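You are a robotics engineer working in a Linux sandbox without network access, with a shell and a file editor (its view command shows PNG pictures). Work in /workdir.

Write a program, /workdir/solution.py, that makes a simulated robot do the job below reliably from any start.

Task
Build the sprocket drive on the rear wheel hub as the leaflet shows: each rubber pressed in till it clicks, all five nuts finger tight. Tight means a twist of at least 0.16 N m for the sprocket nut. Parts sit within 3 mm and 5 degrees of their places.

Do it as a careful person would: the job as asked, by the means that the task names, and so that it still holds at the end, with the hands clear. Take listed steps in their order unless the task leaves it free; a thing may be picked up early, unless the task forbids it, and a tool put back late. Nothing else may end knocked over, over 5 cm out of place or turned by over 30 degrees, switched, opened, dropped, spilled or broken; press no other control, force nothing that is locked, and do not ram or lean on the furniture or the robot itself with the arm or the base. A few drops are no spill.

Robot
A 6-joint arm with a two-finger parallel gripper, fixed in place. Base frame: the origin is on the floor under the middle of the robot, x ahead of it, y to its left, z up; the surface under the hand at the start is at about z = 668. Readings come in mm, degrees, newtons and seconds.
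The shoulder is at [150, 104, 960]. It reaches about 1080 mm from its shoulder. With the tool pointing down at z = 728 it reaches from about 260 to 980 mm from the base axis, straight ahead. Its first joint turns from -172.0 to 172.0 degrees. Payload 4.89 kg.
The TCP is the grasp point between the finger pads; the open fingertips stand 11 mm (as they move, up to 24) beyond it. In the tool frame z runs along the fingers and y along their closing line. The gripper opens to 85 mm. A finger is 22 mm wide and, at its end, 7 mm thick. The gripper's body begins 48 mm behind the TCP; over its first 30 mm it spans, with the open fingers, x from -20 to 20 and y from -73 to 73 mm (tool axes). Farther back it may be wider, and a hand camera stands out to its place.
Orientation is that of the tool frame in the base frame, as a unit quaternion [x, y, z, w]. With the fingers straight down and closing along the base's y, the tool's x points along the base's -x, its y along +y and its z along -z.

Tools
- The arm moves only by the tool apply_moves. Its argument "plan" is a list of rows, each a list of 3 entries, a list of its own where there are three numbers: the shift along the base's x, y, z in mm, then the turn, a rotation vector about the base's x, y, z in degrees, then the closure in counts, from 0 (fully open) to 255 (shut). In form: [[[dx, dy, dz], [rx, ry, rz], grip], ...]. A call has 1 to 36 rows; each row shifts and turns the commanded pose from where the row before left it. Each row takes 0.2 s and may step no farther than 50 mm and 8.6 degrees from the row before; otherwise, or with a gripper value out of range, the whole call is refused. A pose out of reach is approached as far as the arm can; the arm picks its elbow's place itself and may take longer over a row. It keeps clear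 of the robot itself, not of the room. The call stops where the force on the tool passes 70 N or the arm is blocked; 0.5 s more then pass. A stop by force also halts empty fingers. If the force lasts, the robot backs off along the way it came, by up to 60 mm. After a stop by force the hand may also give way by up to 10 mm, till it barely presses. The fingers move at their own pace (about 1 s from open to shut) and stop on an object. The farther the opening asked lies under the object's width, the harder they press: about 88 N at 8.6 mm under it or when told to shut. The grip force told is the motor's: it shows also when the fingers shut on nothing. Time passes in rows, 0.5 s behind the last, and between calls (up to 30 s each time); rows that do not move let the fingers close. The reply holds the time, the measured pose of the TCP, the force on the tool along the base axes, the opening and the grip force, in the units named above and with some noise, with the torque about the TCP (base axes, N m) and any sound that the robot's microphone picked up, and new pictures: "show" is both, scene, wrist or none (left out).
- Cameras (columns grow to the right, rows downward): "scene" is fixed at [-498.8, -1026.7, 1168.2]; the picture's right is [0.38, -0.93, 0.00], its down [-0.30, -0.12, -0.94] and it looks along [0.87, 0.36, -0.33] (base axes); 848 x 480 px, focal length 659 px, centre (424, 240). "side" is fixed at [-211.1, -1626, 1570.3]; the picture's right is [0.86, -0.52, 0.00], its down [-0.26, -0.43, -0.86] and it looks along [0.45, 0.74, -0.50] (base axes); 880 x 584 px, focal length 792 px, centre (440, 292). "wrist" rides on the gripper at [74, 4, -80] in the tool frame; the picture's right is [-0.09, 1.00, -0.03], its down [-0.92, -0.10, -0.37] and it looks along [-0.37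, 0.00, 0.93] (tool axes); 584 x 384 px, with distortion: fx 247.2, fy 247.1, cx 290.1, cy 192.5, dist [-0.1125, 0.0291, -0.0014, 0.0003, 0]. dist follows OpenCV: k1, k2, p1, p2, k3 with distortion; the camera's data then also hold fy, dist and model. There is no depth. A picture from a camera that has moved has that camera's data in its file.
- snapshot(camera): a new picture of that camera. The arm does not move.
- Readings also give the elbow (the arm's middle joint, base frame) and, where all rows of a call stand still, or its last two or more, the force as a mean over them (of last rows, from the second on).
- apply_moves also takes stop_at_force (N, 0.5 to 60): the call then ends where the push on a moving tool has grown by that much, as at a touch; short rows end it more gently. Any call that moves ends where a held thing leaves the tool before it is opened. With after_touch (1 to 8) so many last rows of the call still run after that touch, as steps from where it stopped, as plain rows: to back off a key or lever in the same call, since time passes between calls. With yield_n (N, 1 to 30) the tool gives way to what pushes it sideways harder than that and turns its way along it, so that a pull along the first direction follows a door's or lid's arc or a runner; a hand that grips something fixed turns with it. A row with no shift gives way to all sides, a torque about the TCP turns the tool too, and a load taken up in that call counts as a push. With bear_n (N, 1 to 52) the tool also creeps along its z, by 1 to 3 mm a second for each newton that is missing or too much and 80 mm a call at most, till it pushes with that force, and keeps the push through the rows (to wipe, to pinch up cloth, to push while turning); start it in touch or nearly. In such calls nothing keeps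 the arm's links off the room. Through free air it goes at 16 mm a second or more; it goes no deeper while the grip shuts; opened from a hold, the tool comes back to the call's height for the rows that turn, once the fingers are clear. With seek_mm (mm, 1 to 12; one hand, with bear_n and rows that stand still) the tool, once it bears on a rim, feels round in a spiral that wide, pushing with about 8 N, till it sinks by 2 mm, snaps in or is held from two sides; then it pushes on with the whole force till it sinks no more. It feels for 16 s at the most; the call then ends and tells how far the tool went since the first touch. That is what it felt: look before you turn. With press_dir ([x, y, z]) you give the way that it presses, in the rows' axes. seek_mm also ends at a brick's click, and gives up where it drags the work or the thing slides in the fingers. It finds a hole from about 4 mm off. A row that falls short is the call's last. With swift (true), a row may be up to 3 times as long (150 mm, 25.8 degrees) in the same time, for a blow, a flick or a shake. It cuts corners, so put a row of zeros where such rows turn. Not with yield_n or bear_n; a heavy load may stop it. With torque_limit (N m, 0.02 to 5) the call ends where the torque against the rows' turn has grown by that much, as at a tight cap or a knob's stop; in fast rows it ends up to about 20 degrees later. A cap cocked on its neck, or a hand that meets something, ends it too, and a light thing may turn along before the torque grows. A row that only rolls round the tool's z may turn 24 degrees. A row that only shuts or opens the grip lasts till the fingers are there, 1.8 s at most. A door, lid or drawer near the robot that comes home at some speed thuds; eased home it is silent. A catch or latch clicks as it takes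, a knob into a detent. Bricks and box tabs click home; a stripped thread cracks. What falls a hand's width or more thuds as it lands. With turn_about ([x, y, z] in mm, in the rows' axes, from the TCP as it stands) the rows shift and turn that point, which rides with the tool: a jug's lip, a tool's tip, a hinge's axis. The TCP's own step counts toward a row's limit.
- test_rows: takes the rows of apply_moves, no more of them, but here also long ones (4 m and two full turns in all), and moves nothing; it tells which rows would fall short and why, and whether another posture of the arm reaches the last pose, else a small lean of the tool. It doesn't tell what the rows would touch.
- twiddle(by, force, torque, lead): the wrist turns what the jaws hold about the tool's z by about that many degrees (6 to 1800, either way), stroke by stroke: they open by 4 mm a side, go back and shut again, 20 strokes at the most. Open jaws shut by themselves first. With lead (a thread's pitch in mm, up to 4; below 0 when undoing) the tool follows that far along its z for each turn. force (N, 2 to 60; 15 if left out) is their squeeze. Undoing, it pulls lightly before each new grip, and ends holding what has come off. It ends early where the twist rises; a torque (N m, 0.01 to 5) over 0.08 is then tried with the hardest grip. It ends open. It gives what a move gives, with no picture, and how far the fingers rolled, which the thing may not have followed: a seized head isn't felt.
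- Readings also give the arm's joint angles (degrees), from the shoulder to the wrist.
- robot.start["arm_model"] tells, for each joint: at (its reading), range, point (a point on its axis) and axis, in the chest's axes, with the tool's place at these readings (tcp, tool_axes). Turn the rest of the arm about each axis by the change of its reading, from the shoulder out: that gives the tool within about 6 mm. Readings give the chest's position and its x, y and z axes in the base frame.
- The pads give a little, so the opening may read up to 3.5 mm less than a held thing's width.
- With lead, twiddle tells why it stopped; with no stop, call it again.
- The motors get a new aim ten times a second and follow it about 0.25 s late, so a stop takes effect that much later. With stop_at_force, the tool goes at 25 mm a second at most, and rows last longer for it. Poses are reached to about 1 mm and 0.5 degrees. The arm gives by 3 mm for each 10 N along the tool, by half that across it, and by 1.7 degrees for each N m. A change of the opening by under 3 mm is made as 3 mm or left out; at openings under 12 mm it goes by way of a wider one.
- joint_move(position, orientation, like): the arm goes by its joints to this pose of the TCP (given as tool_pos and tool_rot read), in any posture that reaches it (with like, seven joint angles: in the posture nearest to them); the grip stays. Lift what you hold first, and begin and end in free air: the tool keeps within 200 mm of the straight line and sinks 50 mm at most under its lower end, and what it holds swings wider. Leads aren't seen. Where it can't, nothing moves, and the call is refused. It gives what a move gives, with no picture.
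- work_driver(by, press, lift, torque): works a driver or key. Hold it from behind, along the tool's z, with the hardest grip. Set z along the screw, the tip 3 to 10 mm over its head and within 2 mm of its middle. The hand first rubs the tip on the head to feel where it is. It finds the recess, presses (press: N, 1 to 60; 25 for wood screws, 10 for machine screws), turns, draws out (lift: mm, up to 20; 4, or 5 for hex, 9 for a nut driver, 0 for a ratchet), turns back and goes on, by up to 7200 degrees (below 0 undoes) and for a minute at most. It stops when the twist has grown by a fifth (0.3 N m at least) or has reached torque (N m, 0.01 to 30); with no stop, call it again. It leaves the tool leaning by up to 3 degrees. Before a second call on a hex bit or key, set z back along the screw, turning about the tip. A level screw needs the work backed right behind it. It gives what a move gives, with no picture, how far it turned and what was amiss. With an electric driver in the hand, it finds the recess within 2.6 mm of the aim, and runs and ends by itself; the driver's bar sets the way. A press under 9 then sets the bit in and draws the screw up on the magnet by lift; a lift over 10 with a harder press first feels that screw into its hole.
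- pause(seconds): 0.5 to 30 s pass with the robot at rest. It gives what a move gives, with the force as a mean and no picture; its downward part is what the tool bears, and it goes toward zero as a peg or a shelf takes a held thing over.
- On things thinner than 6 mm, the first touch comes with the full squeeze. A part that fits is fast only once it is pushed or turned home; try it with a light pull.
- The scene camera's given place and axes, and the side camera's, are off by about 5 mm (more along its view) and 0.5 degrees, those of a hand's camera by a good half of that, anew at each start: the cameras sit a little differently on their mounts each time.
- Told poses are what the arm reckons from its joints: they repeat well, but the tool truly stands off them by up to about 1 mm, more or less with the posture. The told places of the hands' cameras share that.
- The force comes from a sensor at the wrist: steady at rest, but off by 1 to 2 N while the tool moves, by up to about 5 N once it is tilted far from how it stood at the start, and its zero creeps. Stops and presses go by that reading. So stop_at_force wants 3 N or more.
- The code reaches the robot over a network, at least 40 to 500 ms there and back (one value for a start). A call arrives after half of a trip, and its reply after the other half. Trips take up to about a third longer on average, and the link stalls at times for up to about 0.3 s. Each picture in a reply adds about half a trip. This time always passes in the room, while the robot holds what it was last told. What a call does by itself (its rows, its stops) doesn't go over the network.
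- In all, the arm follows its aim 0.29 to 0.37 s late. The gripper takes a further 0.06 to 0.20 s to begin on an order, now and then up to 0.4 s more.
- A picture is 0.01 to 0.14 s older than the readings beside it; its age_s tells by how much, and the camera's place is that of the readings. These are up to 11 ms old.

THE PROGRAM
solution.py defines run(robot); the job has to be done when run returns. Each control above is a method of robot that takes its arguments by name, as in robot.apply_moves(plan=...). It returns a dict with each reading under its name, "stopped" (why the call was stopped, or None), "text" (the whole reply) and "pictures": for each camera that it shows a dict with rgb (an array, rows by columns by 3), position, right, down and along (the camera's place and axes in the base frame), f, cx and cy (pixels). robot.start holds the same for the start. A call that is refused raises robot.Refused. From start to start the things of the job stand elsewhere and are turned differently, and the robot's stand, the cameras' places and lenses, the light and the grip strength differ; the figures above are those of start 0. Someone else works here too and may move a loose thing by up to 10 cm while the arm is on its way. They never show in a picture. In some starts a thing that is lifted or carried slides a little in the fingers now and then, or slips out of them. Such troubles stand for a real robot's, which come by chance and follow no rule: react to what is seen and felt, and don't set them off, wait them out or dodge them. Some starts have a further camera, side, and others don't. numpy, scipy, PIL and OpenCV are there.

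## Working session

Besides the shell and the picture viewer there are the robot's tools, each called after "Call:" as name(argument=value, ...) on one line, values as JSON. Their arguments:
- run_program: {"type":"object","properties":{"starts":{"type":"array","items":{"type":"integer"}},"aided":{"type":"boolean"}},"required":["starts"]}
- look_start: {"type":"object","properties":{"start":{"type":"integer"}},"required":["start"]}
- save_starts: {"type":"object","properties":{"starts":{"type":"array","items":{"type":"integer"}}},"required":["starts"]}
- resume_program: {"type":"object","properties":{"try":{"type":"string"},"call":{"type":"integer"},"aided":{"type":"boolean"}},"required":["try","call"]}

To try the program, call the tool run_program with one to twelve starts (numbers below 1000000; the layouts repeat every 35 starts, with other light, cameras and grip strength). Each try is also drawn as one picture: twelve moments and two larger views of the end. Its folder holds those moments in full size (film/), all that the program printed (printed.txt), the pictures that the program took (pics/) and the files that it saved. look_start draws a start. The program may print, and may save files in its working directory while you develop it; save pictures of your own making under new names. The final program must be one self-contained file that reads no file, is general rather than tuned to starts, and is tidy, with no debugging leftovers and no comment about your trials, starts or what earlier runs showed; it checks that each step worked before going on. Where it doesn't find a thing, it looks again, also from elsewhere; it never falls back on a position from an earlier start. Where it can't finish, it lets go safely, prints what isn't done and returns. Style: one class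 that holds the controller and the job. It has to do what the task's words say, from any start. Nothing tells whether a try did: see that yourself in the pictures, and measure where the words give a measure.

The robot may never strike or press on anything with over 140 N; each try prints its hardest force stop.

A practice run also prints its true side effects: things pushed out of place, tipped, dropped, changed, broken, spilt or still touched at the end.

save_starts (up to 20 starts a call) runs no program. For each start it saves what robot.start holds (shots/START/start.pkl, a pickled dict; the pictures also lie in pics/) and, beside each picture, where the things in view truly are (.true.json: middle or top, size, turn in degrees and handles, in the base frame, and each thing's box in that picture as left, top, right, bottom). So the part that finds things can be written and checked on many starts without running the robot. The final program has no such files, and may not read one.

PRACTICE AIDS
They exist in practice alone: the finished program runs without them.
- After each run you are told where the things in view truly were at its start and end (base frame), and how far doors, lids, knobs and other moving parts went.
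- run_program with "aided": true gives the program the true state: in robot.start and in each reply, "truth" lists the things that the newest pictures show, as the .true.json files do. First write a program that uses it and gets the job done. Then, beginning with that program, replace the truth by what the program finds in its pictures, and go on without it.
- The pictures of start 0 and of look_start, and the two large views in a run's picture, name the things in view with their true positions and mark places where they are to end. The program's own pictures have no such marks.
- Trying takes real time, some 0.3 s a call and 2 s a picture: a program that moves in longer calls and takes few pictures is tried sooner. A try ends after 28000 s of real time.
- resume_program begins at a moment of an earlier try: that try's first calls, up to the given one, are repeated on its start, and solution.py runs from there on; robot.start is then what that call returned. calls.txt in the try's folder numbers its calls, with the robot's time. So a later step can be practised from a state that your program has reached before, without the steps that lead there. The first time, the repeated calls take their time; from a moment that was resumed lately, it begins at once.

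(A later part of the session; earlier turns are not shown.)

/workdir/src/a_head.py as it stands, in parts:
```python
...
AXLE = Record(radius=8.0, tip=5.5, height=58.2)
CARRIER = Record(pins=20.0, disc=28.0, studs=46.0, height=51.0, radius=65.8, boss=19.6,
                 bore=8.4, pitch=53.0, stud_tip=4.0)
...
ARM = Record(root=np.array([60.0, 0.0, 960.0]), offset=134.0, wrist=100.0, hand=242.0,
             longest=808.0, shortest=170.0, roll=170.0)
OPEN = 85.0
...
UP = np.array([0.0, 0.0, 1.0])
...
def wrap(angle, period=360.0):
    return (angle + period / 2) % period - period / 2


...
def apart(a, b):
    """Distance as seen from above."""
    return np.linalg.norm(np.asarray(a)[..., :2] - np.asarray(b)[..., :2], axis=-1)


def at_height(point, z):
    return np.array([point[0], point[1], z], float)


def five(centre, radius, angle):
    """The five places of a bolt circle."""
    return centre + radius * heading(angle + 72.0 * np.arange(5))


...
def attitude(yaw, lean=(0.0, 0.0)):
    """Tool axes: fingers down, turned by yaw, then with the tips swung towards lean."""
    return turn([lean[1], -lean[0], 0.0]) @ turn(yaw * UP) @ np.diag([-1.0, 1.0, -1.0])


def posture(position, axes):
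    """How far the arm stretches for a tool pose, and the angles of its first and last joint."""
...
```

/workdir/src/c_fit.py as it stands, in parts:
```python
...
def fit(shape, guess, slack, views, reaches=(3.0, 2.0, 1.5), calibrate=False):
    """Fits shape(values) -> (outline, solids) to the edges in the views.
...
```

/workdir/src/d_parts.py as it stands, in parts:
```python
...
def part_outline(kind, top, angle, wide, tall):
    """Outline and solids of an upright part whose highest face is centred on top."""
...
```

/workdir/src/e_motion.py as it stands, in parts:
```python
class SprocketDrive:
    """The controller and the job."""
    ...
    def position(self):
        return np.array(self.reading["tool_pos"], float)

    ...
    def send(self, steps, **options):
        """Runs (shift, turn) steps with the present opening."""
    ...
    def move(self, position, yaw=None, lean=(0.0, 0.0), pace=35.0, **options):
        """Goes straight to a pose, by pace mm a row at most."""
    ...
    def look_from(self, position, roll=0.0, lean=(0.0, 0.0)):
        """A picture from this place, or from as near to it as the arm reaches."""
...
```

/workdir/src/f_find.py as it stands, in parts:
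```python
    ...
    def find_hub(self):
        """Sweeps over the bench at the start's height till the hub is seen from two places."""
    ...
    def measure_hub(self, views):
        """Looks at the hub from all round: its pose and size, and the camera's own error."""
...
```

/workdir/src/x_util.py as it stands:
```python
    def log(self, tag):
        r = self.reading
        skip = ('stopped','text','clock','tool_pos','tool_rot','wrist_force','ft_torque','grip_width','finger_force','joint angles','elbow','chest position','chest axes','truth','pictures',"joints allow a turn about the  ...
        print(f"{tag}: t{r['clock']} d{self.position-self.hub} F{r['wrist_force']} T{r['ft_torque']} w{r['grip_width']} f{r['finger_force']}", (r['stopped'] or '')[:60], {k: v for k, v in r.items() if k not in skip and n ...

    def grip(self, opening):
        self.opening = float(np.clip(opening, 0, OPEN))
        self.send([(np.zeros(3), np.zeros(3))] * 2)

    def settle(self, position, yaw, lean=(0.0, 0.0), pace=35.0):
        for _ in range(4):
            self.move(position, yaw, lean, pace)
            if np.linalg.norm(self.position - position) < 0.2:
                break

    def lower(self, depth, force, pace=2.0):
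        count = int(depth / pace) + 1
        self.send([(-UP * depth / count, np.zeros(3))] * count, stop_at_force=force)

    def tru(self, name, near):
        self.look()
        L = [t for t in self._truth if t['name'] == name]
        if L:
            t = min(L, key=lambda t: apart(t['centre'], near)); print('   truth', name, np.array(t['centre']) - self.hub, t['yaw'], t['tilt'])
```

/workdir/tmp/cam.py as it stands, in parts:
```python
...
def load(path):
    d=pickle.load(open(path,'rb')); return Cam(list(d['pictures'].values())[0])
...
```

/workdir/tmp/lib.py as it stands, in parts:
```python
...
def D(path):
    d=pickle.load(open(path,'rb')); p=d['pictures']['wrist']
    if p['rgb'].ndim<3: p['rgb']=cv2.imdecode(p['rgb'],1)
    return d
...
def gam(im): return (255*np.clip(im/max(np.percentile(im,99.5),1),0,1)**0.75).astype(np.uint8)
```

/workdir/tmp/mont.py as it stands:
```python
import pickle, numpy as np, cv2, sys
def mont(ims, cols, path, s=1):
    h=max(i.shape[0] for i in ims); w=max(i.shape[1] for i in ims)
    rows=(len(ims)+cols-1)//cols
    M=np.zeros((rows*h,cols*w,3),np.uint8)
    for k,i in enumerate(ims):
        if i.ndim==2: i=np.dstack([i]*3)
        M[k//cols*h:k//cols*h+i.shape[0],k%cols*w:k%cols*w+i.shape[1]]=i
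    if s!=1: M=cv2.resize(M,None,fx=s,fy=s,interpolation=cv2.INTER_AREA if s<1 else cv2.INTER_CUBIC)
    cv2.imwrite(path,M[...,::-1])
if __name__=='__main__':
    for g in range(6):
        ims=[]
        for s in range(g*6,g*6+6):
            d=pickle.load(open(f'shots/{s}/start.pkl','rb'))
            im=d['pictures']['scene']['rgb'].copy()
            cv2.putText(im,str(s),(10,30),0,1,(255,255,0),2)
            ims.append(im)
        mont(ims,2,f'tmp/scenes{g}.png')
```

```bash
cd /workdir; cat src/x_mech.py; cat tmp/lib.py; cat runs/007_start3/printed.txt | cut -c1-220 | head -150
```

```text
    def log(self, tag):
        r = self.reading
        skip = ('stopped','text','clock','tool_pos','tool_rot','wrist_force','ft_torque','grip_width','finger_force','joint angles','elbow','chest position','chest axes','truth','pictures',"joints allow a turn about the tool's z of", 'mean force')
        print(f"{tag}: t{r['clock']} d{self.position-self.hub} F{r['wrist_force']} T{r['ft_torque']} w{r['grip_width']} f{r['finger_force']}", (r['stopped'] or '')[:150].replace('the force on the tool changed by as much as was asked; the commanded pose now lies on the row','TOUCH'), {k: v for k, v in r.items() if k not in skip} or '')

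    def grip(self, opening):
        self.opening = float(np.clip(opening, 0, OPEN))
        self.send([(np.zeros(3), np.zeros(3))] * 2)

    def settle(self, position, yaw, lean=(0.0, 0.0), pace=35.0):
        for _ in range(4):
            self.move(position, yaw, lean, pace)
            if np.linalg.norm(self.position - position) < 0.2:
                break

    def lower(self, depth, force, pace=2.0):
        count = int(depth / pace) + 1
        self.send([(-UP * depth / count, np.zeros(3))] * count, stop_at_force=force)

    def tru(self, name, near):
        self.look()
        L = [t for t in self._truth if t['name'] == name]
        if L:
            t = min(L, key=lambda t: apart(t['centre'], near)); print('   truth', name, np.array(t['centre']) - self.hub, t['yaw'], t['tilt'])

    def pick(self, kind, name, k, tipz):
        T = self.robot.start['truth']
        p = sorted([np.array(t['centre']) for t in T if t['name'] == name], key=lambda p: apart(p, ARM.root))[k]
        h = (SMALL[kind].height if kind in SMALL else 51 if kind == 'carrier' else 20.7) * self.tall
        self.move(at_height(self.position, self.hub[2] + 125))
        width = 2 * (SMALL[kind].radius if kind in SMALL else CARRIER.boss if kind == 'carrier' else 16.4) * self.wide
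        self.opening = width + 14 if kind in SMALL else OPEN
        self.move(at_height(p, self.hub[2] + 125))
        v = self.look_from(at_height(p, self.bench + h + 55))
        sc, top, a = spot_parts(v, kind, at_height(p, self.bench + h), 25 if kind in SMALL else 100, self.wide, self.tall)[0]
        shape = lambda q: part_outline(kind, q[:3], q[3], self.wide, self.tall)
        x, sup = fit(shape, np.r_[top, a], [2, 2, .01, 5], [v])
        top, a = x[:3], x[3]
        yaw = self.yaw
        if kind == 'nut': yaw += wrap(a - 90 - yaw, 60)
        if kind == 'carrier': yaw += wrap(a - yaw, 36)
        g = top.copy()
        if kind == 'sprocket':
            yaw += wrap(a + 36 - 90 - yaw, 72); g = top + 55 * self.wide * heading(yaw + 90)
        self.grip(width + 14)
        g = at_height(g, self.bench + tipz + tip_length(width))
        self.settle(g + 25 * UP, yaw); self.settle(g, yaw, pace=8)
        self.grip(width - (4 if kind in ('rubber',) else 10)); self.log(f'gripped {kind} {width:.1f} sc {sc:.2f} {top - p}')
        off = top - self.position; a0 = a - self.yaw
        self.move(at_height(g, self.hub[2] + 125 + (20 if kind == 'carrier' else 0))); v = self.look()
        x, sup = fit(shape, np.r_[self.position + off, a0 + self.yaw], [2, 2, .01, 5], [v])
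        x2, sup2 = fit(shape, x, [2, 2, 3, 5], [v])
        print('  in hand', (x[:3] - self.position - off) @ self.axes, round(sup, 2), (x2[:3] - self.position - off) @ self.axes, round(x[3] - a0 - self.yaw, 1), self.reading['wrist_force'], self._n)
        return (x[:3] - self.position) @ self.axes, x[3] - self.yaw, h, width

    def work(self):
        sup = self.measure_hub(self.find_hub())
        _pk.dump(self.robot.start['truth'], open('truth.pkl', 'wb'))
        print('hub', self.hub, self.pocket, self.wide, self.tall, self.mount, self.bench)
        y0 = posture(self.hub, attitude(0))[1]
        top = self.hub + AXLE.height * self.tall * UP
        self.opening = 0
        self.settle(top + 35 * UP, y0); self.lower(25, 4, 1); self.log('axle')
        dz = self.position[2] - tip_length(0) - top[2]
        v = self.look()
        self.mount[:3] += v.told_axes @ (dz * UP); self.hub = self.hub + dz * UP; self.bench += dz; top = top + dz * UP
        self.move(top + 50 * UP); q = np.array([640, -110, top[2] + 50]); self.move(q); self.settle(at_height(q, self.bench + 30), y0); self.lower(20, 4, 1)
        print('dz', dz, 'bench', self.bench, self.position[2] - tip_length(0)); self.bench = self.position[2] - tip_length(0)
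        off, a, h, w = self.pick('sleeve', 'distance sleeve', 0, 2)
        self.settle(top + (h + 8) * UP - attitude(y0) @ off, y0); self.log('over')
        self.lower(85, 8, 3); self.log(f'down {(self.position + self.axes @ off - self.hub)[2] - h:.1f}')
        self.grip(w + 10); self.move(top + 50 * UP); self.tru('distance sleeve', self.hub)
        for k, p in enumerate(five(self.hub, HUB.pitch * self.wide, self.pocket)):
            off, a, h, w = self.pick('rubber', 'cush rubber', k, 14 * self.tall)
            yaw = y0 + wrap(bearing(p - self.hub) - y0, 180)
            self.move(at_height(p, self.position[2]), yaw)
            self.settle(p + (h + 5) * UP - attitude(yaw) @ off, yaw)
            self.lower(19, 10, 1); self.log(f'down {(self.position + self.axes @ off - self.hub)[2] - h:.1f}')
            self.grip(w + 8); self.move(p + (h + 26) * UP); self.grip(8)
            self.lower(30, 5, 1); self.log(f'touch {self.position[2] - tip_length(8) - self.hub[2]:.1f}')
            if k < 2:
                for i in range(7):
                    self.send([(-UP, np.zeros(3))] * 2 + [(np.zeros(3), np.zeros(3))] * 2); self.log(f'  press {self.position[2] - tip_length(8) - self.hub[2]:.1f}')
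            else:
                self.send([(np.zeros(3), np.zeros(3))] * 10, bear_n=50); self.log(f'  bear {self.position[2] - tip_length(8) - self.hub[2]:.1f}')
            self.move(self.position + 30 * UP); self.tru('cush rubber', p)
        off, a, h, w = self.pick('carrier', 'sprocket carrier', 0, 35 * self.tall)
        yaw = y0 + wrap(self.pocket + 36 - a - y0, 72)
        self.move(at_height(self.hub, self.position[2]), yaw)
        self.settle(top + (h - 20 * self.tall + 8) * UP - attitude(yaw) @ off, yaw); self.log('over')
        self.lower(85, 10, 3); self.log(f'down top {(self.position + self.axes @ off - self.hub)[2]:.1f}')
        self.grip(w + 10); self.opening = OPEN; self.move(self.position + 60 * UP); self.tru('sprocket carrier', self.hub)
        off, a, h, w = self.pick('sprocket', 'rear sprocket', 0, 14.5 * self.tall)
        yaw = y0 + wrap(self.pocket + 36 - a - y0, 72)
        self.move(at_height(self.hub - attitude(yaw) @ off, self.position[2]), yaw)
        self.settle(top + 15 * UP - attitude(yaw) @ off, yaw); self.log('over')
        self.lower(70, 10, 2); self.log(f'down top {(self.position + self.axes @ off - self.hub)[2]:.1f}'); self.look()
        self.grip(w + 6); self.log('open'); self.move(self.position + 70 * UP); self.tru('rear sprocket', self.hub)
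        for k, p in enumerate(five(self.hub + 36 * self.tall * UP, CARRIER.pitch * self.wide, self.pocket + 36)[:2]):
            off, a, h, w = self.pick('nut', 'sprocket nut', k, 2.5)
            self.move(at_height(p, self.position[2]), y0)
            self.settle(p + (h + 5) * UP - attitude(y0) @ off, y0)
            self.lower(15, 5, 1); self.log(f'down {(self.position + self.axes @ off - p)[2] - h:.1f}')
            for i in range(3):
                self.reading = self.robot.twiddle(by=1800, lead=1.5, torque=0.25); self.log('twiddle')
                if i == 0 and k == 0: print(self.reading['text'])
                if self.reading['stopped']: break
            self.opening = self.reading['grip_width']
            self.move(self.position + 40 * UP); self.tru('sprocket nut', p)


def run(robot):
    SprocketDrive(robot).work()
import glob,os
for _f in sorted(glob.glob('/workdir/src/[a-d]*_*.py')): exec(compile(open(_f).read(),_f,'exec'))
import pickle,time,json,sys
from mont import mont
np.set_printoptions(precision=2, suppress=True, linewidth=200)
def D(path):
    d=pickle.load(open(path,'rb')); p=d['pictures']['wrist']
    if p['rgb'].ndim<3: p['rgb']=cv2.imdecode(p['rgb'],1)
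    return d
def V(d,mount=None):
    if isinstance(d,str): d=D(d)
    v=make_view(d['pictures']['wrist'],d['mount'] if mount is None else mount,np.array(d['tool_pos']),Rotation.from_quat(d['tool_rot']).as_matrix(),d['grip_width']); v.d=d
    return v
def RUN(r): return [D(f) for f in sorted(glob.glob(f'/workdir/runs/{r}/v*.pkl'))]
def TRUTH(r): return pickle.load(open(f'/workdir/runs/{r}/truth.pkl','rb'))
def gam(im): return (255*np.clip(im/max(np.percentile(im,99.5),1),0,1)**0.75).astype(np.uint8)
hub [711.92   9.25 882.78] 5.498149199084103 1.0167100029610416 1.099124893392674 [ 0.83 -0.65 -1.94  0.08  0.    0.23] 808.0423817080384
axle: t46.0 d[-0.12 -0.25 87.12] F[-0.8, 1.3, 0.8] T[-0.21, -0.13, 0.0] w0.0 f47.6 stopped in row 16: TOUCH's line, as far along as the tool got {'stopped in row 16': "the force on the tool changed by as much as was aske
dz -0.38011645446579223 bench 807.6622652535726 807.471826799728
gripped sleeve 27.5 sc 0.74 [-1.24  0.54  5.46]: t77.1 d[-194.82 -119.05  -49.2 ] F[-1.4, 0.8, 1.0] T[-0.1, -0.2, 0.0] w28.5 f54.3  
  in hand [-0.76  0.67  0.  ] 0.64 [ 1.99  0.46 -2.7 ] -0.0 [-0.5, 0.2, 0.0] 12
over: t84.3 d[-0.62  0.25 97.7 ] F[-1.0, 0.3, 0.1] T[-0.06, -0.14, 0.01] w28.5 f54.4  
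down 0.2: t90.5 d[-0.22  0.15 25.9 ] F[-0.3, 1.2, 1.3] T[-0.18, -0.09, 0.01] w28.5 f54.6 stopped in row 28: TOUCH's line, as far along as the tool got {'stopped in row 28': "the force on the tool changed by as much as wa
   truth distance sleeve [ 1.08 -0.25  5.6 ] 76.0 0
gripped rubber 25.8 sc 0.91 [-1.05 -0.15 12.85]: t114.4 d[-324.02   92.85  -36.  ] F[-0.7, 0.8, 0.5] T[-0.12, -0.1, 0.01] w23.7 f10.0  
  in hand [-0.66  0.67  0.  ] 0.67 [-3.55  0.44  3.35] -0.0 [-1.9, 0.4, 0.3] 15
down -12.2: t130.8 d[42.68  4.15 26.7 ] F[-0.2, 0.6, 0.4] T[-0.12, -0.16, 0.02] w25.3 f22.1  
touch 10.1: t140.2 d[42.98  3.95 33.9 ] F[-0.7, 0.1, 1.0] T[-0.02, -0.12, 0.02] w7.2 f0.1 stopped in row 22: TOUCH's line, as far along as the tool got {'stopped in row 22': "the force on the tool changed by as much as w
  press 10.1: t141.8 d[43.08  3.95 33.9 ] F[-1.0, -0.2, 4.3] T[0.03, -0.07, 0.01] w7.2 f0.0  
  press 10.0: t143.5 d[43.08  3.95 33.8 ] F[-2.4, -0.1, 8.5] T[0.04, -0.08, 0.01] w7.2 f0.2  
  press 10.0: t145.1 d[43.18  3.85 33.8 ] F[-3.2, 0.0, 12.8] T[0.04, -0.03, 0.02] w7.2 f0.1  
  press 10.0: t146.7 d[43.18  3.85 33.8 ] F[-4.2, 0.5, 16.6] T[0.02, -0.01, 0.02] w7.2 f0.0  
  press 9.9: t148.3 d[43.18  3.85 33.7 ] F[-4.9, 0.9, 20.7] T[-0.01, 0.04, 0.02] w7.2 f0.0  
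  press 9.9: t150.0 d[43.18  3.85 33.7 ] F[-5.9, 0.6, 25.0] T[0.07, 0.04, 0.02] w7.2 f0.0  
  press 9.9: t151.6 d[43.18  3.85 33.7 ] F[-6.7, 0.6, 28.9] T[0.08, 0.08, 0.02] w7.2 f0.0  
   truth cush rubber [45.08  4.75 -3.4 ] 4.0 0
gripped rubber 25.8 sc 0.91 [-0.64 -0.18 12.85]: t173.7 d[-197.62  148.55  -35.6 ] F[-1.2, 0.3, 1.0] T[-0.04, -0.17, 0.01] w24.0 f15.4  
  in hand [0.02 0.5  0.  ] 0.44 [-4.49  0.11  5.43] 0.0 [-1.1, 0.6, -0.9] 18
down -12.6: t190.6 d[ 9.78 42.55 26.7 ] F[-1.1, 0.3, -0.1] T[-0.05, -0.18, 0.02] w26.4 f29.5  
touch 10.4: t200.3 d[ 9.88 42.45 34.2 ] F[-1.7, -0.1, 0.7] T[0.01, -0.25, 0.02] w8.3 f0.0 stopped in row 23: TOUCH's line, as far along as the tool got {'stopped in row 23': "the force on the tool changed by as much as w
  press 10.3: t201.9 d[ 9.98 42.45 34.1 ] F[-1.9, 0.1, 4.5] T[-0.02, -0.25, 0.02] w8.3 f0.1  
  press 10.3: t203.5 d[ 9.78 42.75 34.1 ] F[-1.1, -0.9, 8.3] T[0.01, -0.24, 0.01] w8.3 f0.0  
  press 10.2: t205.2 d[10.18 42.65 34.  ] F[-2.4, 0.1, 12.8] T[-0.01, -0.15, 0.01] w8.3 f0.1  
  press 10.2: t206.8 d[ 9.88 42.45 34.  ] F[-1.2, 0.4, 16.6] T[0.05, -0.24, 0.01] w8.3 f0.0  
  press 8.6: t209.1 d[10.18 41.55 32.4 ] F[-0.4, 0.3, 16.1] T[-0.17, -0.19, -0.01] w6.7 f0.1  {'heard': 'snap'}
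  press 8.5: t210.7 d[10.18 41.55 32.3 ] F[-2.7, -0.1, 20.7] T[-0.09, -0.16, 0.01] w8.0 f0.1  
  press 8.5: t212.3 d[10.28 41.55 32.3 ] F[-3.2, -0.2, 25.0] T[-0.06, -0.05, 0.01] w8.0 f0.5  
   truth cush rubber [10.08 42.75 -4.4 ] -114.0 0
gripped rubber 25.8 sc 0.91 [-1.19  0.12 12.85]: t234.9 d[-138.02    5.75  -35.9 ] F[-0.7, 0.4, 1.7] T[-0.06, -0.17, 0.01] w24.0 f11.6  
  in hand [-0.05 -0.53  0.  ] 0.51 [-3.77  0.35  4.34] -0.0 [-1.8, 0.4, 0.3] 21
down -12.6: t249.7 d[-37.52  22.55  26.4 ] F[-1.3, -1.3, 0.3] T[-0.12, -0.16, -0.01] w25.6 f23.7  
touch 10.5: t259.4 d[-37.42  22.05  34.3 ] F[-0.9, 0.6, 1.7] T[-0.09, -0.15, 0.01] w7.2 f0.0 stopped in row 23: TOUCH's line, as far along as the tool got {'stopped in row 23': "the force on the tool changed by as much a
  bear 8.8: t262.2 d[-37.82  22.15  32.6 ] F[-10.8, 2.4, 50.0] T[-0.08, 0.31, -0.01] w7.2 f0.2  {'heard': 'snap'}
   truth cush rubber [-36.92  22.75  -4.4 ] 40.0 0
gripped rubber 25.8 sc 0.90 [-1.02 -0.21 12.85]: t284.0 d[-98.02 264.45 -35.5 ] F[-1.2, -0.2, 0.7] T[0.07, -0.19, 0.0] w24.0 f12.3  
  in hand [ 2.91 -0.29 -0.01] 0.21 [ 2.84 -0.28  0.06] 0.0 [-1.2, -0.2, -0.3] 24
down -13.0: t299.3 d[-30.12 -27.35  26.4 ] F[-1.6, 0.2, 0.4] T[-0.04, -0.23, 0.01] w21.1 f0.1  
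touch 0.2: t311.1 d[-32.72 -29.25  24.  ] F[-1.2, -0.4, 1.0] T[0.04, -0.17, 0.01] w8.3 f0.0 stopped in row 31: TOUCH's line, as far along as the tool got {'stopped in row 31': "the force on the tool changed by as much as
  bear -3.4: t313.9 d[-26.12 -36.75  20.4 ] F[8.3, -13.5, 49.4] T[-0.6, -0.22, 0.09] w12.0 f15.5  
   truth cush rubber [-36.92  22.75  -4.4 ] 40.0 0
gripped rubber 25.8 sc 0.92 [-0.36 -0.84 12.85]: t337.8 d[-96.12 441.55 -35.5 ] F[-0.8, 0.5, 0.2] T[-0.05, -0.12, 0.0] w24.0 f15.6  
  in hand [-0.14 -0.97 -0.  ] 0.52 [-4.53  0.03  5.15] 0.0 [-1.1, 0.4, 0.9] 27
down -12.8: t350.7 d[ 17.88 -39.45  26.6 ] F[-1.7, 0.7, 0.5] T[-0.1, -0.22, 0.01] w26.4 f31.5  
touch 10.1: t360.4 d[ 17.88 -40.05  33.9 ] F[-0.5, 0.3, 0.8] T[-0.07, -0.11, 0.03] w8.3 f0.1 stopped in row 23: TOUCH's line, as far along as the tool got {'stopped in row 23': "the force on the tool changed by as much a
  bear 9.1: t362.3 d[ 19.38 -39.45  32.9 ] F[-1.1, 0.8, 2.4] T[0.03, -0.18, 0.0] w8.0 f0.1 stopped in row 7: the force on the tool passed its limit at 70 N (the readings are from after the stop); the commanded pose is no
   truth cush rubber [ 18.08 -40.25  -4.4 ] -78.0 0
gripped carrier 39.9 sc 0.91 [-0.59 -0.5  27.53]: t385.9 d[ 43.38 273.25 -13.8 ] F[-0.3, 0.5, 1.0] T[0.11, -0.04, 0.0] w40.8 f58.9  {'stops so far': '1, the hardest at 70 N'}
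  in hand [-0.32 -0.19 -0.01] 0.53 [ 0.   -0.29 -0.58] 0.1 [-1.1, -0.4, -4.0] 30
over: t395.8 d[ -0.02   0.55 111.5 ] F[-0.8, -0.6, -3.8] T[0.08, -0.12, 0.0] w40.8 f58.8  {'stops so far': '1, the hardest at 70 N'}
down top 44.0: t401.6 d[ 0.48 -0.05 49.1 ] F[-0.1, -0.2, -2.1] T[0.03, -0.05, 0.02] w40.8 f58.7 stopped in row 25: TOUCH's line, as far along as the tool got {'stops so far': '1, the hardest at 70 N', 'stopped in row 25'
   truth sprocket carrier [ 1.08  0.75 16.6 ] 132.0 0
gripped sprocket 33.3 sc 0.95 [-0.26 -0.18  3.23]: t425.5 d[ 124.68 -169.85  -35.5 ] F[-0.8, 0.6, 0.7] T[-0.16, -0.01, -0.07] w34.4 f58.7  {'stops so far': '1, the hardest at 70 N'}
  in hand [0.71 0.7  0.  ] 0.17 [ 1.18 -0.01  0.87] 1.2 [-0.7, 0.2, 0.0] 33
over: t434.8 d[13.08 54.05 95.1 ] F[-1.1, 0.6, 0.0] T[-0.08, -0.16, -0.01] w23.2 f0.0  {'stops so far': '1, the hardest at 70 N'}
down top 27.1: t442.0 d[13.68 53.35 43.4 ] F[-0.4, -0.8, 2.2] T[0.0, -0.08, 0.01] w23.2 f0.2 stopped in row 32: TOUCH's line, as far along as the tool got {'stops so far': '1, the hardest at 70 N', 'stopped in row 32': "
open: t443.9 d[14.08 54.15 42.5 ] F[-1.1, 0.2, 0.3] T[-0.02, -0.17, 0.0] w39.2 f0.0  {'stops so far': '1, the hardest at 70 N'}
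   truth rear sprocket [  90.08 -208.25  -55.4 ] -113.0 0
gripped nut 17.3 sc 0.94 [-1.42  0.18  5.56]: t461.6 d[-212.32   78.95  -48.5 ] F[-1.2, -0.1, 1.0] T[0.0, -0.18, 0.0] w17.3 f57.7  {'stops so far': '1, the hardest at 70 N'}
  in hand [-0.23  0.4   0.  ] 1.0 [ 0.28  0.37 -0.62] 0.6 [-1.0, -0.3, 0.7] 37
down -2.0: t474.9 d[40.38 36.25 64.  ] F[-0.7, 0.6, 1.2] T[-0.19, -0.1, -0.01] w17.3 f57.3 stopped in row 13: TOUCH's line, as far along as the tool got {'stops so far': '1, the hardest at 70 N', 'stopped in row 13': "th
twiddle: t540.2 d[40.98 35.75 59.5 ] F[-0.2, 0.7, -0.1] T[-0.1, -0.04, -0.01] w26.4 f0.0  {'stops so far': '1, the hardest at 70 N', 'fingers rolled': 1050.0, 'strokes': 7}
clock: 540.2
tool_pos: [752.9, 45.0, 941.9]
tool_rot: [0.987, 0.162, -0.003, 0.003]
wrist_force: [-0.2, 0.7, -0.1]
mean force: [-0.25, 0.79, -0.12]
ft_torque: [-0.1, -0.04, -0.01]
grip_width: 26.4
finger_force: 0.0
joint angles: [-7.2, 30.7, 0.0, 80.4, 110.9, 90.5, 154.1]
elbow: [275.9, -19.9, 1325.1]
chest position: [0.0, -0.0, 960.3]
chest axes: [[1.0, 0.0, 0.0], [0.0, 1.0, 0.0], [0.0, 0.0, 1.0]]
stops so far: 1, the hardest at 70 N
fingers rolled: 1050.0
strokes: 7
twiddle: t603.5 d[41.88 35.35 54.5 ] F[-0.5, 0.3, -0.2] T[-0.06, -0.09, -0.01] w26.4 f0.0  {'stops so far': '1, the hardest at 70 N', 'fingers rolled': 900.0, 'strokes': 6}
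twiddle: t639.9 d[41.48 35.15 54.  ] F[-1.0, -0.5, -0.9] T[0.08, -0.16, -0.01] w25.9 f0.0 the twist at the wrist rose to the torque asked for {'stops so far': '1, the hardest at 70 N', 'fingers rolled': 231.0, 'strokes':
   truth sprocket nut [42.08 35.75 33.6 ] -60.0 0
gripped nut 17.3 sc 0.85 [-1.13  0.73  5.56]: t662.5 d[-170.82 -218.65  -48.3 ] F[-0.8, -0.2, -0.7] T[0.02, -0.11, -0.01] w17.3 f57.9  {'stops so far': '1, the hardest at 70 N'}
  in hand [-0.04  0.31  0.  ] 0.78 [ 0.55  0.26 -0.67] 0.4 [-1.2, -1.0, -1.3] 40
down -2.1: t675.6 d[-21.52  48.85  64.1 ] F[-0.9, 0.0, 1.0] T[-0.05, -0.09, 0.01] w17.3 f58.5 stopped in row 11: TOUCH's line, as far along as the tool got {'stops so far': '1, the hardest at 70 N', 'stopped in row 11': 
twiddle: t742.1 d[-21.92  49.75  61.6 ] F[-0.6, 0.1, -0.7] T[-0.03, -0.1, -0.02] w26.4 f0.0  {'stops so far': '1, the hardest at 70 N', 'fingers rolled': 1050.0, 'strokes': 7}
twiddle: t805.4 d[-19.92  49.35  58.6 ] F[-1.2, 0.2, -0.2] T[-0.04, -0.18, 0.0] w25.9 f0.0  {'stops so far': '1, the hardest at 70 N', 'fingers rolled': 900.0, 'strokes': 6}
twiddle: t842.0 d[-20.22  49.85  57.9 ] F[-0.7, 0.9, -0.2] T[-0.15, -0.11, 0.0] w25.9 f0.0 the twist at the wrist rose to the torque asked for {'stops so far': '1, the hardest at 70 N', 'fingers rolled': 231.0, 'strokes'
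   truth sprocket nut [-19.92  49.75  33.6 ] 179.0 0
```

```bash
cd /workdir; cut -c1-200 runs/009_start3/printed.txt | head -40; sed -n 270,290p runs/007_start3/calls.txt | cut -c1-200; head -20 runs/009_start3/calls.txt | cut -c1-200; ls runs/009_start3
```

```text
start j3.9: t476.8 d[40.38 35.95 83.9 ] F[-1.2, 0.4, 0.6] T[-0.06, -0.18, 0.0] w7.7 f0.1  {'arm_model': {'at': [-20.78, -1.37, 0.0, 84.34, 82.87, 90.09, -20.82], 'range': [[-170.0, 170.0], [-95.0, 112
   truth sprocket nut [118.08 -45.25 -68.4 ] -56.0 0
push j3.9: t478.1 d[40.38 36.05 82.4 ] F[-0.8, 0.2, 0.3] T[-0.04, -0.12, 0.01] w7.7 f0.0  
first j154.0: t480.3 d[40.28 36.05 82.3 ] F[-0.8, -0.7, 0.3] T[0.1, -0.13, 0.0] w7.7 f0.0  
   truth sprocket nut [118.08 -45.25 -68.4 ] -56.0 0
 regrip j-145.9: t488.7 d[40.28 36.35 83.5 ] F[-0.6, -0.3, 0.0] T[0.04, -0.09, 0.0] w14.7 f0.0  
stroke 450 j153.9: t492.3 d[40.68 36.05 83.3 ] F[-0.8, -0.1, 0.6] T[0.02, -0.11, -0.02] w14.7 f0.0  
   truth sprocket nut [118.08 -45.25 -68.4 ] -56.0 0
 regrip j-145.9: t500.5 d[40.88 36.05 82.3 ] F[-0.9, 0.2, -0.2] T[-0.04, -0.14, -0.01] w14.7 f0.0  
stroke 750 j153.9: t504.1 d[40.68 36.15 81.8 ] F[-0.9, -0.1, 0.0] T[0.0, -0.14, -0.01] w14.7 f0.0  
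   truth sprocket nut [118.08 -45.25 -68.4 ] -56.0 0
 regrip j-145.9: t512.1 d[40.48 35.45 80.3 ] F[-0.4, 0.5, 0.3] T[-0.06, -0.07, 0.0] w14.7 f0.1  
stroke 1049 j153.9: t515.8 d[40.58 35.65 80.4 ] F[-0.3, -0.4, 0.3] T[0.05, -0.05, -0.01] w14.7 f0.1  
   truth sprocket nut [118.08 -45.25 -68.4 ] -56.0 0
 regrip j-146.1: t524.1 d[40.28 35.55 79.5 ] F[-1.4, -0.3, -0.1] T[0.03, -0.22, -0.01] w14.7 f0.1  
stroke 1349 j153.9: t527.8 d[40.28 35.55 79.1 ] F[-1.1, -0.2, 0.6] T[0.03, -0.16, -0.02] w14.7 f0.1  
   truth sprocket nut [118.08 -45.25 -68.4 ] -56.0 0
 regrip j-146.1: t536.0 d[40.18 36.95 77.8 ] F[-1.2, 0.4, 0.3] T[-0.06, -0.18, -0.02] w14.7 f0.0  
stroke 1649 j153.9: t539.6 d[40.58 36.45 77.7 ] F[-0.9, 0.1, 0.1] T[-0.01, -0.15, -0.02] w14.7 f0.1  
   truth sprocket nut [118.08 -45.25 -68.4 ] -56.0 0
 regrip j-145.9: t548.0 d[39.98 35.65 76.5 ] F[-0.9, -0.4, 0.1] T[0.06, -0.12, 0.0] w14.7 f0.0  
stroke 1949 j153.9: t557.2 d[40.18 35.65 76.5 ] F[-0.9, -0.3, 0.2] T[0.04, -0.13, -0.01] w14.7 f0.0  
   truth sprocket nut [118.08 -45.25 -68.4 ] -56.0 0
 regrip j-146.2: t565.6 d[40.28 35.75 75.5 ] F[-1.0, 0.2, -0.2] T[-0.03, -0.14, -0.02] w14.7 f0.1  
stroke 2249 j153.8: t574.9 d[40.48 35.95 75.4 ] F[-0.1, 0.6, -0.3] T[-0.08, -0.03, -0.01] w14.7 f0.1  
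   truth sprocket nut [118.08 -45.25 -68.4 ] -56.0 0
 regrip j-146.5: t583.3 d[39.78 36.05 74.6 ] F[-1.0, -0.1, 0.2] T[0.0, -0.14, -0.01] w14.7 f0.4  
stroke 2549 j153.2: t592.5 d[39.58 35.85 74.2 ] F[-1.0, 0.1, -0.4] T[-0.03, -0.13, -0.01] w14.7 f0.1  
   truth sprocket nut [118.08 -45.25 -68.4 ] -56.0 0
 regrip j-146.8: t600.5 d[39.28 35.85 74.7 ] F[-1.8, 0.0, -0.5] T[-0.03, -0.03, -0.04] w14.7 f0.1  
stroke 2849 j153.1: t609.8 d[40.38 36.35 74.8 ] F[-0.9, 1.0, 0.6] T[-0.04, -0.1, 0.0] w14.7 f0.0  
   truth sprocket nut [118.08 -45.25 -68.4 ] -56.0 0
real 93.68511843681335
open j153.0: t611.5 d[40.28 36.35 75.3 ] F[-0.7, 0.7, 0.6] T[-0.06, -0.11, 0.0] w25.6 f0.1  
hard j-146.7: t617.0 d[39.78 36.15 75.2 ] F[-1.0, -0.4, -0.5] T[0.06, -0.14, -0.02] w0.0 f47.5  
  step j-145.0: t618.0 d[39.78 36.15 75.3 ] F[-0.9, -0.6, -0.7] T[0.07, -0.13, 0.0] w0.0 f47.5  
  step j-143.0: t619.0 d[39.78 36.25 74.7 ] F[-0.5, -0.4, 0.8] T[0.08, -0.1, 0.0] w0.0 f46.8  
  step j-140.9: t620.1 d[40.18 35.95 74.8 ] F[-0.3, -0.1, -0.2] T[0.01, -0.04, 0.0] w0.0 f46.9  
  step j-138.8: t621.1 d[40.28 36.05 74.9 ] F[-0.7, -0.2, -0.2] T[0.03, -0.1, -0.01] w0.0 f47.7  
  step j-137.0: t622.1 d[40.28 36.05 74.9 ] F[-1.0, -0.1, -0.7] T[0.01, -0.15, -0.02] w0.0 f46.9  
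270 461.6 s apply_moves
271 463.7 s apply_moves
272 463.8 s snapshot
273 466.6 s apply_moves
274 468.1 s apply_moves
275 469.3 s apply_moves
276 470.5 s apply_moves
277 471.7 s apply_moves
278 474.9 s apply_moves
279 540.2 s twiddle
280 603.5 s twiddle
281 639.9 s twiddle
282 641.3 s apply_moves
283 641.5 s snapshot
284 642.8 s apply_moves
285 645.8 s apply_moves
286 648.3 s apply_moves
287 648.4 s snapshot
288 649.8 s apply_moves
289 651.4 s apply_moves
290 652.6 s apply_moves
1 3.4 s apply_moves
2 3.5 s snapshot
3 8.4 s apply_moves
4 8.7 s snapshot
5 11.0 s apply_moves
6 11.2 s snapshot
7 13.7 s apply_moves
8 13.9 s snapshot
9 15.8 s apply_moves
10 16.1 s snapshot
11 20.9 s apply_moves
12 21.1 s snapshot
13 24.6 s apply_moves
14 24.8 s snapshot
15 28.3 s apply_moves
16 28.5 s snapshot
17 32.0 s apply_moves
18 32.2 s snapshot
19 38.5 s apply_moves
20 39.8 s apply_moves
calls.txt
film
film.png
pics
printed.txt
solution.py
v001.pkl
v002.pkl
v003.pkl
v004.pkl
v005.pkl
v006.pkl
v007.pkl
v008.pkl
v009.pkl
v010.pkl
v011.pkl
v012.pkl
v013.pkl
v014.pkl
v015.pkl
v016.pkl
```

View /workdir/runs/009_start3/film.png

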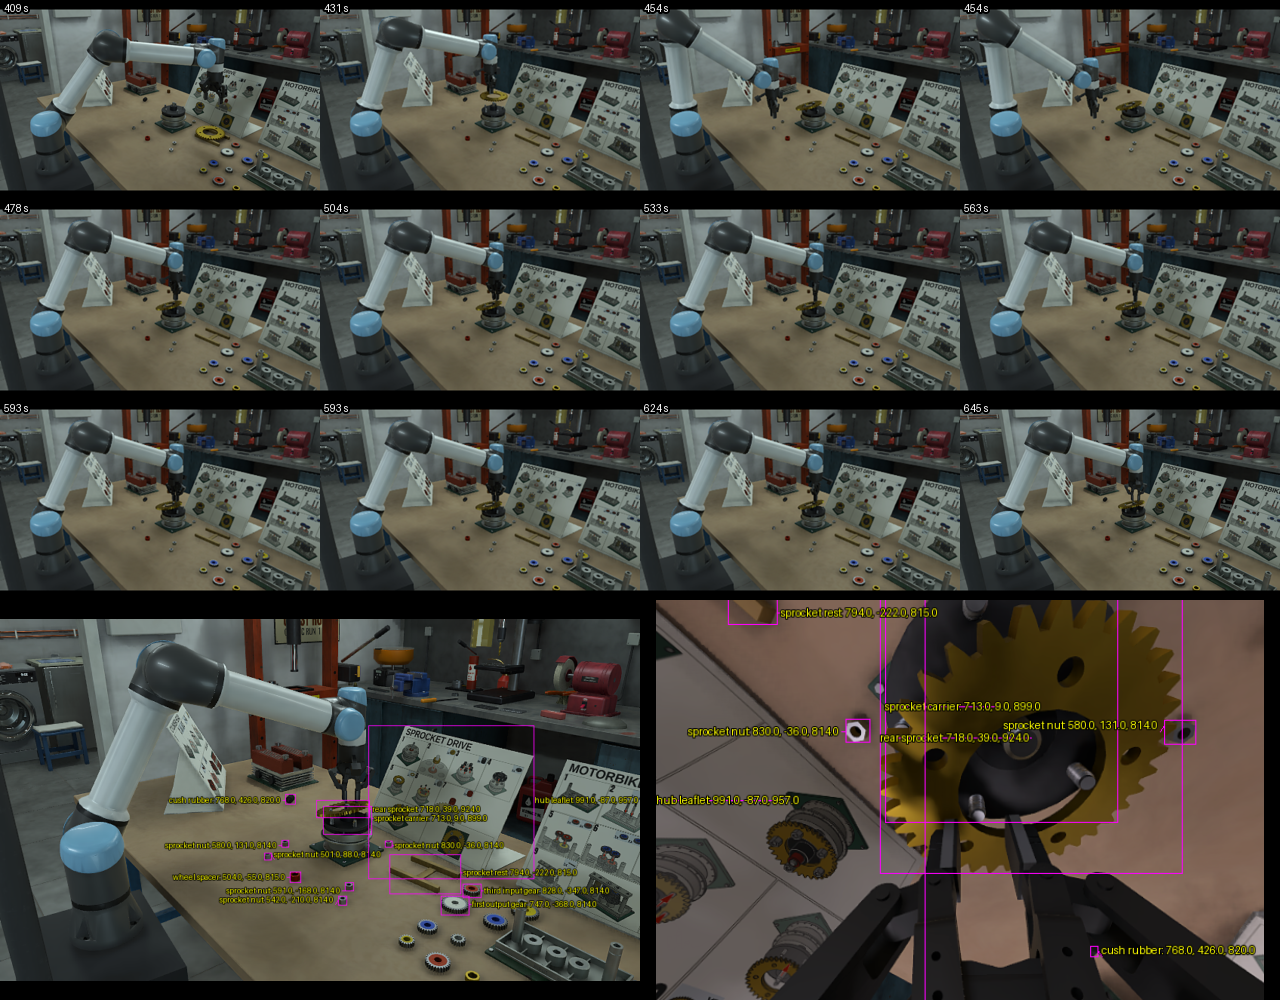

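```bash
cd /workdir; ls runs/009_start3/film runs/009_start3/pics | head -60; cat tmp/mont.py
```

```text
runs/009_start3/film:
00_409s.png
01_431s.png
02_454s.png
03_454s.png
04_478s.png
05_504s.png
06_533s.png
07_563s.png
08_593s.png
09_593s.png
10_624s.png
11_645s.png

runs/009_start3/pics:
324_wrist.json
324_wrist.png
328_wrist.json
328_wrist.png
334_wrist.json
334_wrist.png
341_wrist.json
341_wrist.png
347_wrist.json
347_wrist.png
353_wrist.json
353_wrist.png
360_wrist.json
360_wrist.png
367_wrist.json
367_wrist.png
375_wrist.json
375_wrist.png
383_wrist.json
383_wrist.png
390_wrist.json
390_wrist.png
400_wrist.json
400_wrist.png
408_wrist.json
408_wrist.png
415_wrist.json
415_wrist.png
422_wrist.json
422_wrist.png
424_wrist.json
424_wrist.png
import pickle, numpy as np, cv2, sys
def mont(ims, cols, path, s=1):
    h=max(i.shape[0] for i in ims); w=max(i.shape[1] for i in ims)
    rows=(len(ims)+cols-1)//cols
    M=np.zeros((rows*h,cols*w,3),np.uint8)
    for k,i in enumerate(ims):
        if i.ndim==2: i=np.dstack([i]*3)
        M[k//cols*h:k//cols*h+i.shape[0],k%cols*w:k%cols*w+i.shape[1]]=i
    if s!=1: M=cv2.resize(M,None,fx=s,fy=s,interpolation=cv2.INTER_AREA if s<1 else cv2.INTER_CUBIC)
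    cv2.imwrite(path,M[...,::-1])
if __name__=='__main__':
    for g in range(6):
        ims=[]
        for s in range(g*6,g*6+6):
            d=pickle.load(open(f'shots/{s}/start.pkl','rb'))
            im=d['pictures']['scene']['rgb'].copy()
            cv2.putText(im,str(s),(10,30),0,1,(255,255,0),2)
            ims.append(im)
        mont(ims,2,f'tmp/scenes{g}.png')
```

```bash
cd /workdir/tmp; cat > t20.py <<'E'
from lib import *
ims=[cv2.imread(f'../runs/009_start3/film/{n}.png')[...,::-1] for n in ('01_431s','02_454s','04_478s')]
print(ims[0].shape)
ims=[cv2.resize(gam(i[180:372,340:632]),(584,384),interpolation=cv2.INTER_CUBIC) for i in ims]
ims.append(gam(D('../runs/009_start3/v001.pkl')['pictures']['wrist']['rgb']))
mont(ims,2,'m.png')
E
python3 t20.py
```

```text
(400, 640, 3)
```

View /workdir/tmp/m.png

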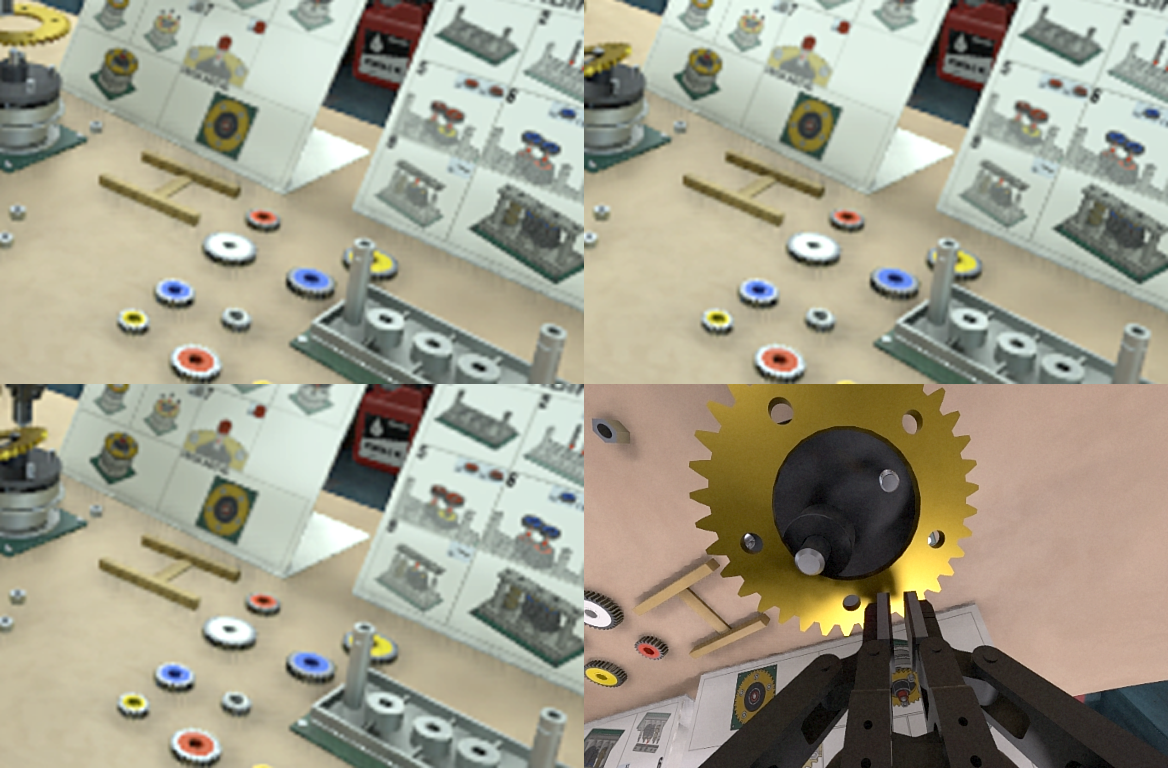

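```bash
cd /workdir/src; python3 - <<'E'
m=open('x_mech.py').read()
pick=m[m.index('    def pick'):m.index('    def work')]
work='''
    def roll(self, by, rate, sink=0.0, **o):
        n = int(abs(by) / rate - 1e-6) + 1
        self.send([(-UP * sink / n, -UP * by / n)] * n, **o)

    def work(self):
        t0 = _time.time()
        sup = self.measure_hub(self.find_hub())
        _pk.dump(self.robot.start['truth'], open('truth.pkl', 'wb'))
        print('hub', self.hub, self.pocket, self.wide, self.tall, self.mount, self.bench)
        y0 = posture(self.hub, attitude(0))[1]
        top = self.hub + AXLE.height * self.tall * UP
        off, a, h, w = self.pick('sleeve', 'distance sleeve', 0, 2)
        self.settle(top + (h + 8) * UP - attitude(y0) @ off, y0)
        self.lower(85, 8, 3); self.log(f'down {(self.position + self.axes @ off - self.hub)[2] - h:.1f}')
        self.grip(w + 10); self.move(top + 50 * UP)
        off, a, h, w = self.pick('carrier', 'sprocket carrier', 0, 35 * self.tall)
        yaw = y0 + wrap(self.pocket + 36 - a - y0, 72)
        self.move(at_height(self.hub, self.position[2]), yaw)
        self.settle(top + (h - 20 * self.tall + 8) * UP - attitude(yaw) @ off, yaw)
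        self.lower(85, 10, 3); self.log(f'down top {(self.position + self.axes @ off - self.hub)[2]:.1f}')
        self.grip(w + 10); self.opening = OPEN; self.move(self.position + 60 * UP); self.tru('sprocket carrier', self.hub)
        shape = lambda q: part_outline('carrier', q[:3], q[3], self.wide, self.tall)
        vs = [self.look_from(self.hub + 110 * UP, r) for r in (-90, 90)]
        c, sup = fit(shape, np.r_[self.hub + 40 * self.tall * UP, self.pocket + 36], [1, 1, 1, 3], vs); print('carrier', c[:3] - self.hub, c[3] - self.pocket, sup)
        off, a, h, w = self.pick('sprocket', 'rear sprocket', 0, 14.0 * self.tall)
        yaw = y0 + wrap(c[3] - a - y0, 72)
        self.move(at_height(self.hub - attitude(yaw) @ off, self.position[2]), yaw)
        self.settle(at_height(c, top[2] + 15) - attitude(yaw) @ off, yaw); self.log('over'); self.tru('rear sprocket', self.hub)
        self.settle(at_height(c, self.hub[2] + 43 * self.tall + 6) - attitude(yaw) @ off, yaw, pace=5); self.log('near'); self.tru('rear sprocket', self.hub)
        self.lower(40, 8, 1.5); self.log(f'down top {(self.position + self.axes @ off - self.hub)[2] / self.tall:.1f}'); self.tru('rear sprocket', self.hub)
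        self.grip(w + 6); self.log('open'); self.tru('rear sprocket', self.hub); self.move(self.position + 70 * UP); self.tru('rear sprocket', self.hub)
        print('real', _time.time() - t0)
        L = lambda t: self.log(f"{t} j{self.reading['joint angles'][-1]}")
        for n, s in enumerate(five(at_height(c, self.hub[2] + 36 * self.tall), CARRIER.pitch * self.wide, c[3])[:2]):
            off, a, h, w = self.pick('nut', 'sprocket nut', n, 2.5)
            y = y0 + 150
            self.move(at_height(s, self.position[2]), y)
            self.settle(s + (h + 5) * UP - attitude(y) @ off, y)
            self.lower(15, 5, 1); L(f'down {(self.position + self.axes @ off - s)[2] - h:.1f}')
            p = at_height(s, self.position[2]); total = 0; lead = 1.5 * self.tall
            self.send([(-UP * 1.5, np.zeros(3))]); L('push')
            for k in range(11):
                j = self.reading['joint angles'][-1]
                self.roll(300, 23 if total < 1700 else 8, sink=lead * 300 / 360, torque_limit=0.12); total += self.reading['joint angles'][-1] - j; L(f'stroke {total:.0f}'); self.tru('sprocket nut', p)
                if self.reading['stopped']: break
                self.grip(w + 8); self.roll(-300, 23)
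                self.move(p - UP * min(10, total / 360 * lead))
                self.grip(w - (2 if n == 0 else 10)); L(' regrip')
            print('real', _time.time() - t0)
            self.grip(w + 8); L('open'); self.roll(-60 * int((self.reading['joint angles'][-1] + 160) / 60) - 1e-3, 23); self.grip(0); L('hard')
            for k in range(18 if n else 8):
                self.roll(2 if k < 12 else 5, 8); L('  step')
                if k % 6 == 5: self.tru('sprocket nut', p)
            self.grip(w + 8); self.move(self.position + 40 * UP); self.tru('sprocket nut', p)


def run(robot):
    SprocketDrive(robot).work()
'''
open('x_nut2.py','w').write(pick+work)
E
cat a_head.py b_vision.py c_fit.py d_parts.py e_motion.py f_find.py x_util.py x_nut2.py z_dev.py > ../solution.py; python3 -m py_compile ../solution.py
cd ../tmp; cat > t21.py <<'E'
from lib import *
for s in range(35):
    T={}
    for f in glob.glob(f'../shots/{s}/pics/*.true.json'):
        J=json.load(open(f)); J=J if isinstance(J,list) else J['things']
        for t in J: T[(t['name'],tuple(t.get('centre',t.get('middle',[0]))))]=t
    R=lambda n: sorted(int(apart(k[1],ARM.root)) for k in T if k[0]==n)
    print(s,R('distance sleeve'),R('sprocket carrier'),R('rear sprocket'),R('sprocket nut'),R('cush rubber'),R('wheel spacer'))
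E
python3 t21.py
```

```text
0 [713] [750] [1028] [507, 658, 663, 800, 992] [516, 672, 702, 736, 798] [924]
1 [734] [801] [976] [662, 685, 715, 718, 934] [591, 734, 776, 778, 813] [857]
2 [855] [681] [984] [664, 721, 754, 897, 901] [508, 556, 623, 701, 805] [721]
3 [471] [751] [764] [449, 525, 536, 556, 770] [344, 481, 515, 619, 716] [447]
4 [809] [654] [862] [603, 725, 760, 774, 830] [353, 548, 551, 577, 649] [705]
5 [635] [647] [783] [466, 523, 525, 699, 792] [391, 436, 582, 650, 655] [538]
6 [838] [619] [931] [670, 724, 790, 792, 847] [518, 679, 711, 718, 738] [610]
7 [878] [676] [988] [498, 598, 602, 690, 894] [451, 523, 654, 798, 853] [601]
8 [559] [900] [708] [489, 543, 613, 625, 747] [533, 543, 776, 836, 874] [830]
9 [664] [601] [864] [368, 655, 667, 776, 811] [417, 493, 517, 582, 770] [761]
10 [634] [729] [912] [612, 630, 702, 726, 774] [514, 535, 545, 566, 663] [806]
11 [648] [949] [797] [546, 586, 586, 711, 854] [594, 620, 666, 704, 805] [650]
12 [672] [669] [911] [546, 559, 611, 714, 737] [414, 495, 645, 686, 739] [790]
13 [656] [932] [759] [599, 746, 769, 827, 870] [633, 640, 829, 839, 889] [542]
14 [666] [617] [890] [637, 679, 694, 749, 867] [462, 507, 536, 552, 685] [831]
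15 [501] [777] [701] [372, 437, 534, 558, 772] [440, 456, 505, 704, 766] [747]
16 [642] [686] [906] [555, 622, 645, 660, 817] [491, 523, 534, 730, 741] [817]
17 [584] [720] [974] [626, 681, 763, 818, 856] [485, 601, 610, 712, 743] [760]
18 [468] [709] [751] [405, 501, 508, 638, 884] [419, 433, 443, 550, 629] [506]
19 [559] [774] [822] [543, 592, 599, 671, 672] [524, 567, 630, 718, 852] [641]
20 [832] [660] [914] [618, 731, 781, 873, 1035] [516, 558, 580, 653, 694] [721]
21 [811] [688] [910] [548, 656, 683, 727, 811] [507, 650, 699, 753, 857] [701]
22 [871] [782] [975] [607, 668, 697, 805, 813] [595, 616, 630, 681, 897] [656]
23 [504] [654] [815] [632, 643, 664, 739, 741] [315, 536, 593, 595, 643] [498]
24 [890] [725] [1019] [664, 707, 886, 925, 937] [490, 615, 738, 744, 762] [859]
25 [832] [469] [929] [624, 649, 676, 743, 805] [581, 647, 707, 727, 776] [557]
26 [884] [649] [898] [662, 725, 726, 803, 883] [493, 513, 633, 719, 802] [505]
27 [651] [579] [819] [576, 585, 598, 605, 621] [362, 409, 451, 452, 720] [803]
28 [798] [689] [1009] [705, 729, 805, 816, 903] [394, 623, 658, 682, 778] [552]
29 [803] [806] [930] [635, 642, 680, 707, 738] [545, 580, 636, 669, 708] [568]
30 [663] [698] [807] [522, 600, 737, 861, 872] [457, 513, 577, 595, 825] [715]
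31 [752] [760] [910] [648, 661, 804, 919, 967] [564, 576, 610, 631, 689] [579]
32 [775] [810] [953] [664, 673, 789, 815, 956] [572, 622, 635, 651, 682] [537]
33 [699] [755] [881] [575, 620, 621, 702, 785] [425, 485, 562, 563, 619] [489]
34 [704] [821] [1044] [565, 611, 660, 831, 861] [461, 578, 696, 698, 748] [514]
```

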